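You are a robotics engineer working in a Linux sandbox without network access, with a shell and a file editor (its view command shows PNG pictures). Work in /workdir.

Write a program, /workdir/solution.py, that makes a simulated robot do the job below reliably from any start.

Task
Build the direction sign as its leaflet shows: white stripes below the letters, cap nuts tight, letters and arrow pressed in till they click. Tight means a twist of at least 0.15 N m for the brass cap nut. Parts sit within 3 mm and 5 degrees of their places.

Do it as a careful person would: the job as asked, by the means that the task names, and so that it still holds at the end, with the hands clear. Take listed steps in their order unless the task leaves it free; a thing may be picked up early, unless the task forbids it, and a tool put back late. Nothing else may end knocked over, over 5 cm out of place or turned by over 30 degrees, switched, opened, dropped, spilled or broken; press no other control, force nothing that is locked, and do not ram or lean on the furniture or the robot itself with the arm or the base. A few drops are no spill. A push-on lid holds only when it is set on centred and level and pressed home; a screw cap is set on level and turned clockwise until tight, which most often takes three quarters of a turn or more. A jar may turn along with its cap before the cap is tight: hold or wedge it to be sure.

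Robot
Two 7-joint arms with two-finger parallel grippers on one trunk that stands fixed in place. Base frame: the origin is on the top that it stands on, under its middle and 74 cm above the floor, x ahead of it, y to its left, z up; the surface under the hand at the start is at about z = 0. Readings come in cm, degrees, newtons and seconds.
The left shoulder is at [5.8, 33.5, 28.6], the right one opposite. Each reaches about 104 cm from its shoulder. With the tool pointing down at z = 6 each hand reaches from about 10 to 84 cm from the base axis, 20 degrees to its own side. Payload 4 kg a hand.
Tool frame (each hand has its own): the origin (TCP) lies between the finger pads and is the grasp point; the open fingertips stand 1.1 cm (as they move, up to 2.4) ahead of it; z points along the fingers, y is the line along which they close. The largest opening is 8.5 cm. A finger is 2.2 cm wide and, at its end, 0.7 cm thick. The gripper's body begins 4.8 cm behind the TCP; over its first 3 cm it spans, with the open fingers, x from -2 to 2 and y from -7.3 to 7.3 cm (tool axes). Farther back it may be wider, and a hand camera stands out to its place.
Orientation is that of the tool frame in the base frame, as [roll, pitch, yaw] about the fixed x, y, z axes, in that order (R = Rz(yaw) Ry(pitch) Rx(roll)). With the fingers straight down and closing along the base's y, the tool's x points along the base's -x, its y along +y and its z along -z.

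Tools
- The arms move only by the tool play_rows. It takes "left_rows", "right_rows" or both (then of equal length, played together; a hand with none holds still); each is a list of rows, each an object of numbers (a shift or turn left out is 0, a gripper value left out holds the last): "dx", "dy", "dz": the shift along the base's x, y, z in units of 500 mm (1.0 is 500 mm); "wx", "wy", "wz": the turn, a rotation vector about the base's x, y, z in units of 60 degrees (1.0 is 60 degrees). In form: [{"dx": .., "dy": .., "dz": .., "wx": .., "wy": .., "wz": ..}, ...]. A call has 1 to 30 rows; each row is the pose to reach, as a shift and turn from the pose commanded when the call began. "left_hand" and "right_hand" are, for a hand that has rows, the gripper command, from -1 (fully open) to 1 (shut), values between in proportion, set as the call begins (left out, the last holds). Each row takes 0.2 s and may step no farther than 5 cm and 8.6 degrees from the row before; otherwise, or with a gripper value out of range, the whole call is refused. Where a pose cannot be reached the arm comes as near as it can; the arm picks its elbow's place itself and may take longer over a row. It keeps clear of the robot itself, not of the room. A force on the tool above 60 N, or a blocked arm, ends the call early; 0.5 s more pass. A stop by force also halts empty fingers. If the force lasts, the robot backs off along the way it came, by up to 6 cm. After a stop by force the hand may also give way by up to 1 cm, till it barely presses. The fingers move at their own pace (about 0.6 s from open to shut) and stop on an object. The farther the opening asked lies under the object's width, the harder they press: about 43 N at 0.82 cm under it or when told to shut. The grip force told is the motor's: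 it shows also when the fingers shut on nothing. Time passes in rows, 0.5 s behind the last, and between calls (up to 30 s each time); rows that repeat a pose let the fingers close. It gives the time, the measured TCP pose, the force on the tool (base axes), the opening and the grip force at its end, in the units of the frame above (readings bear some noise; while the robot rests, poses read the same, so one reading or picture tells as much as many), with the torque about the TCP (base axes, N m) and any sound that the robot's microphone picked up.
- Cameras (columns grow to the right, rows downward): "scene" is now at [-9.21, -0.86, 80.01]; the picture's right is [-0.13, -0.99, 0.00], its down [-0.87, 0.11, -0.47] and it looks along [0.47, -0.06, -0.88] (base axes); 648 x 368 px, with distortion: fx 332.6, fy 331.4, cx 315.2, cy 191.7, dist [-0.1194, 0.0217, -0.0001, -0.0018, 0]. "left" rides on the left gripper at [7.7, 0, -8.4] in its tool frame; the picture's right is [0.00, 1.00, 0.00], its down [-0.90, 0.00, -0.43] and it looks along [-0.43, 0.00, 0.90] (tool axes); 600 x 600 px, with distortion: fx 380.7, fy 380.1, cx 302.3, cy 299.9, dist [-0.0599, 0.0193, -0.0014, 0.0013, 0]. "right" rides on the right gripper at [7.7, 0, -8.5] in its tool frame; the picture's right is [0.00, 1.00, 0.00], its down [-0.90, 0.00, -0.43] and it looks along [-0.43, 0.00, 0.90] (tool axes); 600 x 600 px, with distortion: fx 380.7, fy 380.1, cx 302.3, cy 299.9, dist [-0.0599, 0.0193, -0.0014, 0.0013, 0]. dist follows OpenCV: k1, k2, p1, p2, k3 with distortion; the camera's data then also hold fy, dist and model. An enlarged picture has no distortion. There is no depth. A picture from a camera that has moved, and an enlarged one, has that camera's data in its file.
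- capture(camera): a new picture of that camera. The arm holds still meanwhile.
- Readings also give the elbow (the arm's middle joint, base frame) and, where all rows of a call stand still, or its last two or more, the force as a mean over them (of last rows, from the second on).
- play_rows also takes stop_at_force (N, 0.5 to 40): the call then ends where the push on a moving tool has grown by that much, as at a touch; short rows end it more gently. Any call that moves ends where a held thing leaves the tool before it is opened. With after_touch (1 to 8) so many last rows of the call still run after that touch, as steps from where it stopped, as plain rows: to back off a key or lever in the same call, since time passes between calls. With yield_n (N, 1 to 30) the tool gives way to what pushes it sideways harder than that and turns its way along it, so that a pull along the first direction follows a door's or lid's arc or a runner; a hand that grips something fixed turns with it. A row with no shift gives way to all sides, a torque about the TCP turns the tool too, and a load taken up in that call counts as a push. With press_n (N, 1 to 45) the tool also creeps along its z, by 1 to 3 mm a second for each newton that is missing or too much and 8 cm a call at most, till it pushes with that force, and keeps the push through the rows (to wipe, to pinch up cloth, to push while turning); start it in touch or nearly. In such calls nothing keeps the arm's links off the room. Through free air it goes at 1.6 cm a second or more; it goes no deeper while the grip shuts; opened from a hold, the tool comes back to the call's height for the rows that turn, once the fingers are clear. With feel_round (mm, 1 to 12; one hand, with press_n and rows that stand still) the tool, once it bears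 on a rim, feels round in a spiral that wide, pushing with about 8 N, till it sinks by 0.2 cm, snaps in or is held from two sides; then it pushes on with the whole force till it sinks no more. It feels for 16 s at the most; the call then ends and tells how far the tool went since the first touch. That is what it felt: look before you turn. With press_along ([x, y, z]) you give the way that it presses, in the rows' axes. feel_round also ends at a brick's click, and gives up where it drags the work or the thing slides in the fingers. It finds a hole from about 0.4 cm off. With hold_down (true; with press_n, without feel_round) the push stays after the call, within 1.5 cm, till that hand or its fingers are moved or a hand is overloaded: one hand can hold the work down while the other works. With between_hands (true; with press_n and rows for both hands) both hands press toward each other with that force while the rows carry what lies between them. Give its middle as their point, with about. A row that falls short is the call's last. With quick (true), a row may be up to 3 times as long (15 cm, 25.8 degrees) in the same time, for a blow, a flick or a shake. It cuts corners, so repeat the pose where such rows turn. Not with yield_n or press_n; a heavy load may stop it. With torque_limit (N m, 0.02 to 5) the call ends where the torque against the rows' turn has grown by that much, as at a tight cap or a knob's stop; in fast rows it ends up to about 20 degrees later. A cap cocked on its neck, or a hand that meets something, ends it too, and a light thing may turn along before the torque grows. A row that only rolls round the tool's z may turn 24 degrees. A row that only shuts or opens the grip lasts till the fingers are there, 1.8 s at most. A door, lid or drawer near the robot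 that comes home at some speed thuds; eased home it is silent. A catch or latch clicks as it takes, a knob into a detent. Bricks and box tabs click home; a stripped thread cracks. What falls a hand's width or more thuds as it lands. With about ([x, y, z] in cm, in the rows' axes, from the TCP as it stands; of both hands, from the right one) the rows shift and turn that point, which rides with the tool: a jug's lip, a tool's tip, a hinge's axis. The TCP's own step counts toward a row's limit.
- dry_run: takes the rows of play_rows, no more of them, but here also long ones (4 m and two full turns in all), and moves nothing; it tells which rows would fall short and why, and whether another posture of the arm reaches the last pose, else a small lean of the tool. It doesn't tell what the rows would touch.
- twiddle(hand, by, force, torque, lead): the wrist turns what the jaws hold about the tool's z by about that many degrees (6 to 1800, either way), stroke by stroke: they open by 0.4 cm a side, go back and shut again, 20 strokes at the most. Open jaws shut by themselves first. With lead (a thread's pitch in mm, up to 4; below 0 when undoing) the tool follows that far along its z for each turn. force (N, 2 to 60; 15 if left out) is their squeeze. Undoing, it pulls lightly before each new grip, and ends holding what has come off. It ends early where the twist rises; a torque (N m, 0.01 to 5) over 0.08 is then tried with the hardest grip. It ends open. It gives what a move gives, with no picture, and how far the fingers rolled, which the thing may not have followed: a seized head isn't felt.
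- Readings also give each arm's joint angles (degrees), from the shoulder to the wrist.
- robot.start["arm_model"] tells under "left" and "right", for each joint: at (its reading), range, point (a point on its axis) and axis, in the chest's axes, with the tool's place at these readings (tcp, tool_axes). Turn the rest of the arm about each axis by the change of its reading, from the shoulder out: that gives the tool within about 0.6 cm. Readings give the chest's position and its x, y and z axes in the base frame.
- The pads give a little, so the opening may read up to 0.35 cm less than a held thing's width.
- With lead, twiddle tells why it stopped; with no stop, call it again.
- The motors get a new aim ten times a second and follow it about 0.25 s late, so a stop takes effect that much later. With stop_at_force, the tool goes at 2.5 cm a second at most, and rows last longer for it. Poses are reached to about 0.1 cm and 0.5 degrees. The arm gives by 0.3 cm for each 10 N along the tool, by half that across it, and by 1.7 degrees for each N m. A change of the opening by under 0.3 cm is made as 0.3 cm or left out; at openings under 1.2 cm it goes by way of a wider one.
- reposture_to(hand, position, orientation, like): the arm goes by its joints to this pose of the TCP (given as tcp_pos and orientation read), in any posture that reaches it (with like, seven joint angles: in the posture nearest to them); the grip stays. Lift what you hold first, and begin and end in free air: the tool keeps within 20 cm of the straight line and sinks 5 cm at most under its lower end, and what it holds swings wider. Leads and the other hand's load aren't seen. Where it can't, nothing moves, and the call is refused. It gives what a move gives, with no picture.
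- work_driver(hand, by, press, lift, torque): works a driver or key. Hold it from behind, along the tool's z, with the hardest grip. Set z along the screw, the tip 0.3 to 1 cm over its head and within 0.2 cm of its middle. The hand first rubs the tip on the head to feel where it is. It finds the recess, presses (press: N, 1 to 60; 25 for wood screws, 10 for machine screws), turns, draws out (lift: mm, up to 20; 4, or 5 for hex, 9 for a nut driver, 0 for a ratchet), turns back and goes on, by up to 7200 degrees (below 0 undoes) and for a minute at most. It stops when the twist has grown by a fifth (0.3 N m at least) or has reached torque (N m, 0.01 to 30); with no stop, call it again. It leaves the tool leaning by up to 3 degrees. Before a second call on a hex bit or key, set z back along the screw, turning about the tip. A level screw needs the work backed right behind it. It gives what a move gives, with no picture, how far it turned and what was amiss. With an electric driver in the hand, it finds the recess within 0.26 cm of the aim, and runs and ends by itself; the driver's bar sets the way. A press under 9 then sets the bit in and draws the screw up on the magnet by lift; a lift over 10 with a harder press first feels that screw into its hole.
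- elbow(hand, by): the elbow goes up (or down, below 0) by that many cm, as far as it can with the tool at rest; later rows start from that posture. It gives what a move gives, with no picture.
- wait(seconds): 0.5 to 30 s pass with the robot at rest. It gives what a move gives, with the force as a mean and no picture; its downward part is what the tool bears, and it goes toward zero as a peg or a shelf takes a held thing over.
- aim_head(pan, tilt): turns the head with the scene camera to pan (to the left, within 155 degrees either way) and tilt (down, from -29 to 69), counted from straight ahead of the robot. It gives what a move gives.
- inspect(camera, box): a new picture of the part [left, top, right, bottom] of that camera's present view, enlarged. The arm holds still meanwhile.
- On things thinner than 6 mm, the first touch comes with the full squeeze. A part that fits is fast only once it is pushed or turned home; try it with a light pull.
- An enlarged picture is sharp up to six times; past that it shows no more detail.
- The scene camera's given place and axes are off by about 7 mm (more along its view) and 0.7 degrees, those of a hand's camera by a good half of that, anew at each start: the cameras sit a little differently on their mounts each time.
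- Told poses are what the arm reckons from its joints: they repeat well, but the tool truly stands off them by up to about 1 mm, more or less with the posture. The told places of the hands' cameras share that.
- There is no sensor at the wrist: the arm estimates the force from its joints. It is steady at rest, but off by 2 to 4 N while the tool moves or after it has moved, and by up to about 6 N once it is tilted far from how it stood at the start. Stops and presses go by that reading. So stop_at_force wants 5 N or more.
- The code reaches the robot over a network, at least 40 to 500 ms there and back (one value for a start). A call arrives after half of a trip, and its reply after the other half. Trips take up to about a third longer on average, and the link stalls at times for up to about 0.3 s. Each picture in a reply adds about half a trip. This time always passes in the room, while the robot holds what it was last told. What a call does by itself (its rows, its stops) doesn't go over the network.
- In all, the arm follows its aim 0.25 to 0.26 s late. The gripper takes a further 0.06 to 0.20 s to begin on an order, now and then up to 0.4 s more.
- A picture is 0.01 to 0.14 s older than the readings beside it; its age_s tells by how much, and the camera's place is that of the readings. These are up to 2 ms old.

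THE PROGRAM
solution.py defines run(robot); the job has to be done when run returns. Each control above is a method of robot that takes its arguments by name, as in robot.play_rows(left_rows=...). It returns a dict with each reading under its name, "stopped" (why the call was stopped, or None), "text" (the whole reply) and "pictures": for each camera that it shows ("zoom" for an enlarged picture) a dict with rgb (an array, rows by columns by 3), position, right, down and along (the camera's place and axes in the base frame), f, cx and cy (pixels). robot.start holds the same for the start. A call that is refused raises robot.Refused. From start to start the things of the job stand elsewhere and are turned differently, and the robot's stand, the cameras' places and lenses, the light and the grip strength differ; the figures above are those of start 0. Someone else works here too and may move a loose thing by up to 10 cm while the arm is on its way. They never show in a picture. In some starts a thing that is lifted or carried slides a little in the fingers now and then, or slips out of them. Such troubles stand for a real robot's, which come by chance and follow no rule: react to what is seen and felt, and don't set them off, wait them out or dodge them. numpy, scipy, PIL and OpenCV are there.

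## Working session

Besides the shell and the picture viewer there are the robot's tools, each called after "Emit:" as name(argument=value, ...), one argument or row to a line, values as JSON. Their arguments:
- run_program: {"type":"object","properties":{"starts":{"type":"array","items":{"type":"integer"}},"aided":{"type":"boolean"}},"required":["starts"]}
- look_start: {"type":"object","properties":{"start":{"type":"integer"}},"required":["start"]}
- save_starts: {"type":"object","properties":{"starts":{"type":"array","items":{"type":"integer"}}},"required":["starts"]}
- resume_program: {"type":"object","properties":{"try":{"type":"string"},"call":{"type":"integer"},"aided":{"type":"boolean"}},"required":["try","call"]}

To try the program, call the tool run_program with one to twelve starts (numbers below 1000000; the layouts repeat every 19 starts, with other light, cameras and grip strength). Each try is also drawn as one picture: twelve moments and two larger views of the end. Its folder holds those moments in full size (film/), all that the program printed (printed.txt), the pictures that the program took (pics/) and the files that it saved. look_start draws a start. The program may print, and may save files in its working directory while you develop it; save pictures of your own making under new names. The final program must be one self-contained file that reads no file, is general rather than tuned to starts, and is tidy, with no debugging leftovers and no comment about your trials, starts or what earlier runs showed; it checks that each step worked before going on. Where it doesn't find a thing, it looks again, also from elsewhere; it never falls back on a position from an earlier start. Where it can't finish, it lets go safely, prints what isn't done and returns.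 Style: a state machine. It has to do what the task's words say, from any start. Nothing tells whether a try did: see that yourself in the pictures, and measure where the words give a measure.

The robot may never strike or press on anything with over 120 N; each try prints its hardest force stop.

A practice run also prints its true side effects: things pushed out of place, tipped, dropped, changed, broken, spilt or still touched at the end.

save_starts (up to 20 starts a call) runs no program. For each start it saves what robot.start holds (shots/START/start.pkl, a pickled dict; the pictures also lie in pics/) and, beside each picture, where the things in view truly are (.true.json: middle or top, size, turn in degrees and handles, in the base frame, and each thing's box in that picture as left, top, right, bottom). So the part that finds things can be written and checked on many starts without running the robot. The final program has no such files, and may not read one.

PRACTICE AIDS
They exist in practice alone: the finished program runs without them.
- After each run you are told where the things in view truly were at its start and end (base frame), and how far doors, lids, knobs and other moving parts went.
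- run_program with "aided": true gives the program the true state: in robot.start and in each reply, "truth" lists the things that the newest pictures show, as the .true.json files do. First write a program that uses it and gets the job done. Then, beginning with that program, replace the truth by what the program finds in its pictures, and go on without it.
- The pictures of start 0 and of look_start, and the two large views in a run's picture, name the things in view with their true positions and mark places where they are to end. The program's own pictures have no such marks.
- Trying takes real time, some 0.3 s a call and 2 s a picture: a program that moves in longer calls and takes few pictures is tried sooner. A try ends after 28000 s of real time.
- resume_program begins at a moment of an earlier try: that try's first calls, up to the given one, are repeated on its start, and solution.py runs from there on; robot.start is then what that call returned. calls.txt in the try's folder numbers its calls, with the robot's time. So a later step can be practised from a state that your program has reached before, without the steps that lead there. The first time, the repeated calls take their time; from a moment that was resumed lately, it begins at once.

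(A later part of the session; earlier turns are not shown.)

```bash
cd /workdir && cat src/40_shapes.py src/45_fitting.py
```

```text
# ---------------------------------------------------------------- the shapes of the parts

def circle(radius, centre=(0, 0), corners=32):
    angles = np.arange(corners) * 2 * math.pi / corners
    return np.c_[np.cos(angles), np.sin(angles)] * radius + centre


def rectangle(length, width, centre=(0, 0)):
    return np.array([(-1, -1), (1, -1), (1, 1), (-1, 1)]) * (length / 2, width / 2) + centre


def mirrored(half, axis):
    """The outline made of a half and its mirror image."""
    half = np.array(half, float)
    other = half[::-1] * ((-1, 1) if axis == "y" else (1, -1))
    return np.array([*half, *(point for point in other if not np.isclose(half, point).all(axis=1).any())])


def along_outline(outline, spacing):
    """Evenly spread points on an outline, with the outline's direction at each."""
    points, directions = [], []
    for start, end in zip(outline, np.roll(outline, -1, axis=0)):
        count = max(1, round(np.linalg.norm(end - start) / spacing))
        points.append(start + (end - start) * (np.arange(count)[:, None] + 0.5) / count)
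        directions.append(np.tile(unit(end - start), (count, 1)))
    return np.concatenate(points), np.concatenate(directions)


class Prism:
    """An anticlockwise outline drawn up from bottom to top, with outlines marked on its top."""

    def __init__(self, outline, bottom, top, spacing=0.15, marks=(), ends=(True, True)):
        self.outline, self.bottom, self.top = np.array(outline, float), bottom, top
        self.low, self.high = self.outline.min(axis=0), self.outline.max(axis=0)
        self.cell = (self.high - self.low + 2).max() / 300
        columns, rows = np.ceil((self.high - self.low + 2) / self.cell).astype(int)
        inside = np.zeros((rows, columns), np.uint8)
        cv2.fillPoly(inside, [np.round((self.outline - self.low + 1) / self.cell * 16).astype(np.int32)], 1, shift=4)
        self.field = self.cell * (cv2.distanceTransform(1 - inside, cv2.DIST_L2, 5)
                                  - np.maximum(cv2.distanceTransform(inside, cv2.DIST_L2, 5) - 1, 0))
        rows = []

        def add(points, directions, one_face, other_face, sharp):
            rows.append(np.column_stack([np.broadcast_to(value, (len(points), 3)) for value in
                                         (points, directions, one_face, other_face)] + [np.full(len(points), sharp)]))

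        points, directions = (np.pad(value, ((0, 0), (0, 1))) for value in along_outline(self.outline, spacing))
        for height, face, shown in zip((bottom, top), (-UP, UP), ends):
            if shown:
                add(points + height * UP, directions, np.cross(directions, UP), face, True)
        normals = np.cross(np.pad(unit(np.roll(self.outline, -1, axis=0) - self.outline), ((0, 0), (0, 1))), UP)
        count = max(1, round((top - bottom) / min(spacing, 0.25)))
        heights = bottom + (top - bottom) * (np.arange(count) + 0.5) / count
        for corner, before, after in zip(self.outline, np.roll(normals, 1, axis=0), normals):
            add(np.c_[np.tile(corner, (count, 1)), heights], UP, before, after, before @ after < 0.9)
        for mark in marks:
            points, directions = (np.pad(value, ((0, 0), (0, 1))) for value in along_outline(np.array(mark), spacing))
            add(points + top * UP, directions, UP, UP, True)
        self.edges = np.concatenate(rows)

    def moved(self, offset):
        prism = copy.copy(self)
        prism.outline, prism.low, prism.high = (value + offset[:2] for value in (self.outline, self.low, self.high))
        prism.bottom, prism.top = self.bottom + offset[2], self.top + offset[2]
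        prism.edges = self.edges + np.pad(offset, (0, 10))
        return prism

    def across(self, points):
        """Signed distance from the outline."""
        index = np.round((points[..., :2] - self.low + 1) / self.cell)
        within = np.clip(index, 0, np.array(self.field.shape[::-1]) - 1).astype(int)
        return self.field[within[..., 1], within[..., 0]] + np.linalg.norm(index - within, axis=-1) * self.cell

    def gap(self, points):
        across, beyond = self.across(points), np.maximum(self.bottom - points[..., 2], points[..., 2] - self.top)
        return np.hypot(np.maximum(across, 0), np.maximum(beyond, 0)) + np.minimum(np.maximum(across, beyond), 0)

    def hides(self, points, eye, grow=0.0):
        """Which points the prism, grown by so much, hides from the eye."""
        rays = eye - points
        rays[np.abs(rays) < 1e-6] = 1e-6
        low, high = np.r_[self.low, self.bottom + 0.01] - grow, np.r_[self.high, self.top - 0.01] + grow
        first, second = (low - points) / rays, (high - points) / rays
        enter, leave = np.maximum(np.minimum(first, second).max(axis=1), 0), np.minimum(np.maximum(first, second).min(axis=1), 1)
        hidden = leave > enter
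        steps = enter[hidden, None] + (leave - enter)[hidden, None] * np.linspace(0.03, 0.97, 9)
        passed = points[hidden, None] + steps[..., None] * rays[hidden, None]
        hidden[hidden] = self.across(passed).min(axis=1) < grow - 0.02 - self.cell / 2
        return hidden


class Shape:
    """A rigid thing made of prisms. Its origin is on its underside."""

    def __init__(self, *prisms):
        self.prisms = prisms
        self.edges = np.concatenate([prism.edges for prism in prisms])
        self.corners = np.concatenate([np.c_[prism.outline, np.full(len(prism.outline), height)]
                                       for prism in prisms for height in (prism.bottom, prism.top)])
        self.outline, self.top = prisms[0].outline, prisms[0].top
        self.low, self.high = self.corners.min(axis=0), self.corners.max(axis=0)
        self.middle = np.array([0, 0, (prisms[0].bottom + self.top) / 2])
        self.radius = np.linalg.norm(self.corners - self.middle, axis=1).max()

    def filling(self):
        """Points evenly spread through the shape."""
        axes = [np.arange(low + 0.03, high, 0.11) for low, high in zip(self.low, self.high)]
        points = np.stack(np.meshgrid(*axes), axis=-1).reshape(-1, 3)
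        return points[self.gap(points) < 0.01]

    def skin(self):
        return self.filling[self.gap(self.filling) > -0.13]

    def gap(self, points):
        return np.min([prism.gap(points) for prism in self.prisms], axis=0)

    def hides(self, points, eye, grow=0.0):
        return np.any([prism.hides(points, eye, grow) for prism in self.prisms], axis=0)

    def edges_seen_from(self, eye):
        """Points on the edges that show from a place, and the edges' directions."""
        rays = unit(eye - self.edges[:, :3])
        one, other = (np.sum(rays * self.edges[:, k:k + 3], axis=1) for k in (6, 9))
        edges = self.edges[np.where(self.edges[:, 12] > 0, np.maximum(one, other) > 0.1, one * other < 0)]
        edges = edges[~self.hides(edges[:, :3], eye)]
        return edges[:, :3], edges[:, 3:6]


PLATE_TOP, STUD_TOP, BARREL_HEIGHT, SLAT_THICKNESS = 1.2, 4.3, 1.8, 0.6
LETTER_THICKNESS, PIN_LENGTH, BOARD_TOP, REST_TOP, PLATE_ROUNDING = 1.2, 0.8, 1.4, 1.6, 0.12
NUT_WIDTH, NUT_TURNS, NUT_PITCH = 2.19, 6, 0.1
STUD_ALONG, ROW_ACROSS = 12.2, {"green": 4.5, "blue": -4.5}
STUDS = [(along, across) for across in ROW_ACROSS.values() for along in (-STUD_ALONG, STUD_ALONG)]

# For each letter: its slat, its place along the slat, its two pins and its outline.
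LETTERS = {
    "E": ("green", -5.6, [(-1.05, 1.5), (0.8, -1.65)],
          mirrored([(-1.5, -2.1), (1.5, -2.1), (1.5, -1.2), (-0.6, -1.2), (-0.6, -0.45), (1.2, -0.45)], "x")),
    "X": ("green", -1.3, [(-0.82, -1.5), (0.82, 1.5)],
          mirrored([(0, -1.0), (0.6, -2.1), (1.7, -2.1), (0.55, 0), (1.7, 2.1), (0.6, 2.1), (0, 1.0)], "y")),
    "I": ("green", 2.1, [(0, -1.4), (0, 1.4)], rectangle(1.2, 4.2)),
    "T": ("green", 5.4, [(-1.0, 1.65), (0, -1.5)],
          mirrored([(0.45, -2.1), (0.45, 1.2), (1.6, 1.2), (1.6, 2.1)], "y")),
    "W": ("blue", -5.2, [(-1.95, 1.5), (1.1, -1.4)],
          mirrored([(0, 0.4), (0.6, -2.1), (1.6, -2.1), (2.6, 2.1), (1.6, 2.1), (1.1, -0.1), (0.5, 2.1)], "y")),
    "C": ("blue", 0.1, [(-1.15, -0.6), (0.9, 1.65)],
          mirrored([(-1.6, -1.3), (-0.8, -2.1), (1.6, -2.1), (1.6, -1.2), (-0.4, -1.2), (-0.7, -0.9)], "x")),
    "arrow": ("blue", 5.7, [(-1.8, 0), (1.3, 0)],
              mirrored([(-2.6, -0.6), (0.2, -0.6), (0.2, -1.9), (2.6, 0)], "x")),
}
STRIPE = rectangle(21, 0.35, (0, -2.55))
BOARD_HOLES = [(-11.3, 4.02), (-10.33, -2.87), (-8.12, -4.87), (-3.23, -5.18), (1.62, -4.78), (4.76, -2.94), (-8.15, 4.98),
               (-4.76, 4.88), (-3.23, -2.08), (-1.74, 3.18), (1.86, 2.9), (8.38, 4.0), (11.2, 4.0), (4.72, 5.93)]


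def slat_shape(colour):
    marks = [circle(0.35, (along, 0), 16) for along in (-STUD_ALONG, STUD_ALONG)] + [STRIPE]
    marks += [circle(0.235, (place + x, y), 12) for slat, place, pins, _ in LETTERS.values() if slat == colour for x, y in pins]
    return Shape(Prism(rectangle(28, 5.8), 0, SLAT_THICKNESS, 0.4, marks))


def pin_prisms(centre):
    return (Prism(circle(0.2, centre, 20), -0.56, 0, 0.08, ends=(False, False)),
            Prism(circle(0.15, centre, 20), -0.7, -0.64, 0.03, ends=(False, False)),
            Prism(circle(0.09, centre, 14), -PIN_LENGTH, -0.77, ends=(True, False)))


def letter_shape(pins, outline):
    return Shape(Prism(outline, 0, LETTER_THICKNESS), *(prism for pin in pins for prism in pin_prisms(pin)))


def stud_prisms(centre):
    return (Prism(circle(0.3, centre, 20), PLATE_TOP, STUD_TOP - 0.15, 0.1),
            Prism(circle(0.2, centre, 12), STUD_TOP - 0.05, STUD_TOP, ends=(False, True)))


SHAPES = {name: letter_shape(pins, outline) for name, (_, _, pins, outline) in LETTERS.items()}
SHAPES.update(
    green=slat_shape("green"), blue=slat_shape("blue"),
    barrel=Shape(Prism(circle(0.95, corners=48), 0, BARREL_HEIGHT, marks=[circle(0.35, corners=24)])),
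    nut=Shape(Prism(circle(NUT_WIDTH / 2, corners=40), 0, 1.17), Prism(circle(0.33, corners=28), 0, 0.02, ends=(True, False)),
              Prism(circle(0.3, corners=16), 1.1, 1.4, ends=(False, False))),
    stripe=Shape(Prism(STRIPE, SLAT_THICKNESS - 0.1, SLAT_THICKNESS, 1.0)),
    rest=Shape(Prism(rectangle(2.4, 5.8), 0, REST_TOP, 1.0)),
    finger=Shape(Prism(rectangle(FINGER_WIDTH, 0.85, (0, 0.425)), -4.0, 0, 1.0),
                 Prism(rectangle(1.8, 0.8, (0, 1.2)), -4.0, -0.6, 1.0),
                 Prism(rectangle(3.0, 3.0, (0, 1.9)), -8.0, -3.3, 1.0),
                 Prism(rectangle(3.0, 3.2, (0, 5.0)), -8.0, -4.3, 1.0)),
    palm=Shape(Prism(rectangle(4.6, 12), -9.0, -4.6, 1.0)),
    leaflet=Shape(Prism([(0, 0), (16, 0), LEAFLET_TOP], -LEAFLET_WIDTH / 2, LEAFLET_WIDTH / 2, 1.0)),
    stud=Shape(*stud_prisms((0, 0))),
    board=Shape(Prism(rectangle(27, 16), 0, BOARD_TOP, 0.6, [circle(0.34, hole, 12) for hole in BOARD_HOLES])),
    plate=Shape(Prism(rectangle(31, 18), 0, PLATE_TOP - PLATE_ROUNDING, 0.6), *(prism for stud in STUDS for prism in stud_prisms(stud))))

# ---------------------------------------------------------------- fitting shapes to pictures

FREE = (5, 5, 5, 60, 60, 60)                # how far a fit may leave its guess: x, y, z and the turns about them
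LEVEL = (5, 5, 0.1, 0.3, 0.3, 60)
COARSE_TO_FINE = (0.3, 0.2, 0.13, 0.08, 0.05, 0.03, 0.02)


class Edges:
    """The colour edges that a picture shows near the edges of a shape at a pose."""

    def __init__(self, picture, shape, frame, reach, cover=()):
        self.picture = picture
        local, directions = shape.edges_seen_from(apply(inverse(frame), picture.eye))
        points = apply(frame, local)
        pixels = picture.project(points)
        along = (picture.project(points + 0.01 * directions @ frame[:3, :3].T) - pixels) * 100
        self.scale = picture.scale(points.mean(axis=0)) if len(points) else 1.0
        keep = picture.shows(points, cover) & (np.linalg.norm(along, axis=1) > 0.25 * self.scale)
        self.local, self.pixels, along = local[keep], pixels[keep], unit(along[keep])
        self.normals = along[:, ::-1] * (1, -1)
        self.lengthwise = np.abs(directions[keep, 0]) > 0.9
        self.width = max(reach * self.scale, 0.7)
        if not len(self.local):
            self.offsets = self.strengths = np.zeros((0, 1))
            return
        step = max(0.5, self.width / 6)
        offsets = np.arange(-17, 18) * step
        lines = self.pixels[:, None] + offsets[:, None] * self.normals[:, None]
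        blur = float(np.clip(step, 1.0, 2.5))
        colours = sum(picture.sample(lines + k * blur * along[:, None], blur) for k in (-1.5, 0, 1.5)) / 3
        slope = np.linalg.norm(colours[:, 2:] - colours[:, :-2], axis=2) / (2 * step) * math.hypot(blur, 0.8)
        before, peak, after = slope[:, :-2], slope[:, 1:-1], slope[:, 2:]
        self.offsets = offsets[2:-2] + step * np.clip((after - before) / np.maximum(2 * (2 * peak - before - after), 1e-9), -0.5, 0.5)
        faint = 1.25 + 0.025 * colours[:, 2:-2].mean(axis=2)
        self.strengths = np.where((peak >= before) & (peak > after), peak ** 2 / (peak ** 2 + faint ** 2), 0)

    def match(self, frame):
        """The points, how far the picture's edges lie from them in pixels, and how sure that is."""
        points = apply(frame, self.local)
        moved = np.sum((self.picture.project(points) - self.pixels) * self.normals, axis=1)
        apart = self.offsets - moved[:, None]
        weights = self.strengths * np.exp(-0.5 * (apart / self.width) ** 2)
        total = weights.sum(axis=1)
        return points, (weights * apart).sum(axis=1) / np.maximum(total, 1e-9), np.minimum(total, 1)

    def slopes(self, points):
        """How the points' pixels move along the normals as the points move."""
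        view = self.picture.frame
        local = apply(inverse(view), points)
        across = self.normals * self.picture.focal / local[:, 2:]
        return np.c_[across, -np.sum(across * local[:, :2], axis=1) / local[:, 2]] @ view[:3, :3].T


def twist_rows(slopes, points, frame):
    """Slopes by a shift and a turn in a frame's own axes."""
    rotation = frame[:3, :3]
    return np.c_[slopes @ rotation, np.cross(points - frame[:3, 3], slopes) @ rotation * math.pi / 180]


def twist_between(first, second):
    change = inverse(first) @ second
    return np.r_[change[:3, 3], np.degrees(cv2.Rodrigues(change[:3, :3])[0][:, 0])]


def twisted(frame, twist):
    return frame @ pose(twist[:3], turn(twist[3:]))


def adjust(items, pictures, reaches=COARSE_TO_FINE, camera=None, cover=()):
    """Fits (shape, guess, freedom) items to the pictures, and with them a camera's correction if one
    is given. Returns the poses."""
    guesses = [guess for _, guess, _ in items] + ([np.eye(4)] if camera else [])
    frames = guesses[:len(items)] + ([camera.correction] if camera else [])
    stiffness = 1 / np.concatenate([freedom for _, _, freedom in items] + ([(1, 1, 1, 1, 1, 1)] if camera else [])) ** 2
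    for reach in reaches:
        found = [(k, Edges(picture, item[0], frames[k], reach, cover)) for k, item in enumerate(items) for picture in pictures]
        for _ in range(3):
            normal = np.diag(stiffness)
            pull = -stiffness * np.concatenate([twist_between(*pair) for pair in zip(guesses, frames)])
            for k, edges in found:
                points, apart, sure = edges.match(frames[k])
                slopes = edges.slopes(points)
                rows = np.zeros((len(points), len(pull)))
                rows[:, 6 * k:6 * k + 6] = twist_rows(slopes, points, frames[k])
                if camera:
                    rows[:, -6:] = -twist_rows(slopes, points, edges.picture.frame)
                weights = sure / (1.5 * edges.width) ** 2
                normal += rows.T @ (rows * weights[:, None])
                pull += rows.T @ (apart * weights)
            change = np.linalg.solve(normal, pull).reshape(-1, 6)
            frames = [twisted(frame, twist) for frame, twist in zip(frames, change)]
            if camera:
                camera.correction = frames[-1]
    return frames[:len(items)]


def support(shape, frame, pictures, cover=(), reach=0.03):
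    """How much of a shape's edges the pictures bear out, from 0 to 1."""
    shares = []
    for picture in pictures:
        sure = Edges(picture, shape, frame, reach, cover).match(frame)[2]
        shares.append(sure.sum() / max(len(sure), 25))
    return float(np.mean(shares))


def firm_support(shape, frame, pictures, cover=()):
    """The support of the edges along a long shape or that of the others, whichever is less."""
    edges = [Edges(picture, shape, frame, 0.04, cover) for picture in pictures]
    sure = np.concatenate([found.match(frame)[2] for found in edges])
    lengthwise = np.concatenate([found.lengthwise for found in edges])
    return min(sure[group].sum() / max(group.sum(), 12) for group in (lengthwise, ~lengthwise))


def merit(shape, frame, pictures, cover=()):
    """The edge points that the pictures bear out, less the ones that they do not; for comparing poses."""
    return sum(np.sum(2 * Edges(picture, shape, frame, 0.025, cover).match(frame)[2] - 1.2) for picture in pictures)


def fit(shape, guess, pictures, freedom=FREE, reaches=COARSE_TO_FINE, cover=()):
    frame, = adjust([(shape, guess, np.array(freedom, float))], pictures, reaches, cover=cover)
    return frame, support(shape, frame, pictures, cover)


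class Turned:
    """The edges of a shape that lies turned and shifted in its frame."""

    def __init__(self, shape, way):
        self.shape, self.way = shape, way

    def edges_seen_from(self, eye):
        points, directions = self.shape.edges_seen_from(apply(inverse(self.way), eye))
        return apply(self.way, points), directions @ self.way[:3, :3].T


def fit_lying(shape, guess, pictures, reaches, cover=(), rise=0.01):
    """Fits a shape that may slide and turn on its support, but keeps its slant."""
    level = pose(apply(guess, shape.middle))
    way = inverse(level) @ guess
    level, share = fit(Turned(shape, way), level, pictures, (1, 1, rise, 0.1, 0.1, 30), reaches, cover)
    return level @ way, share
```

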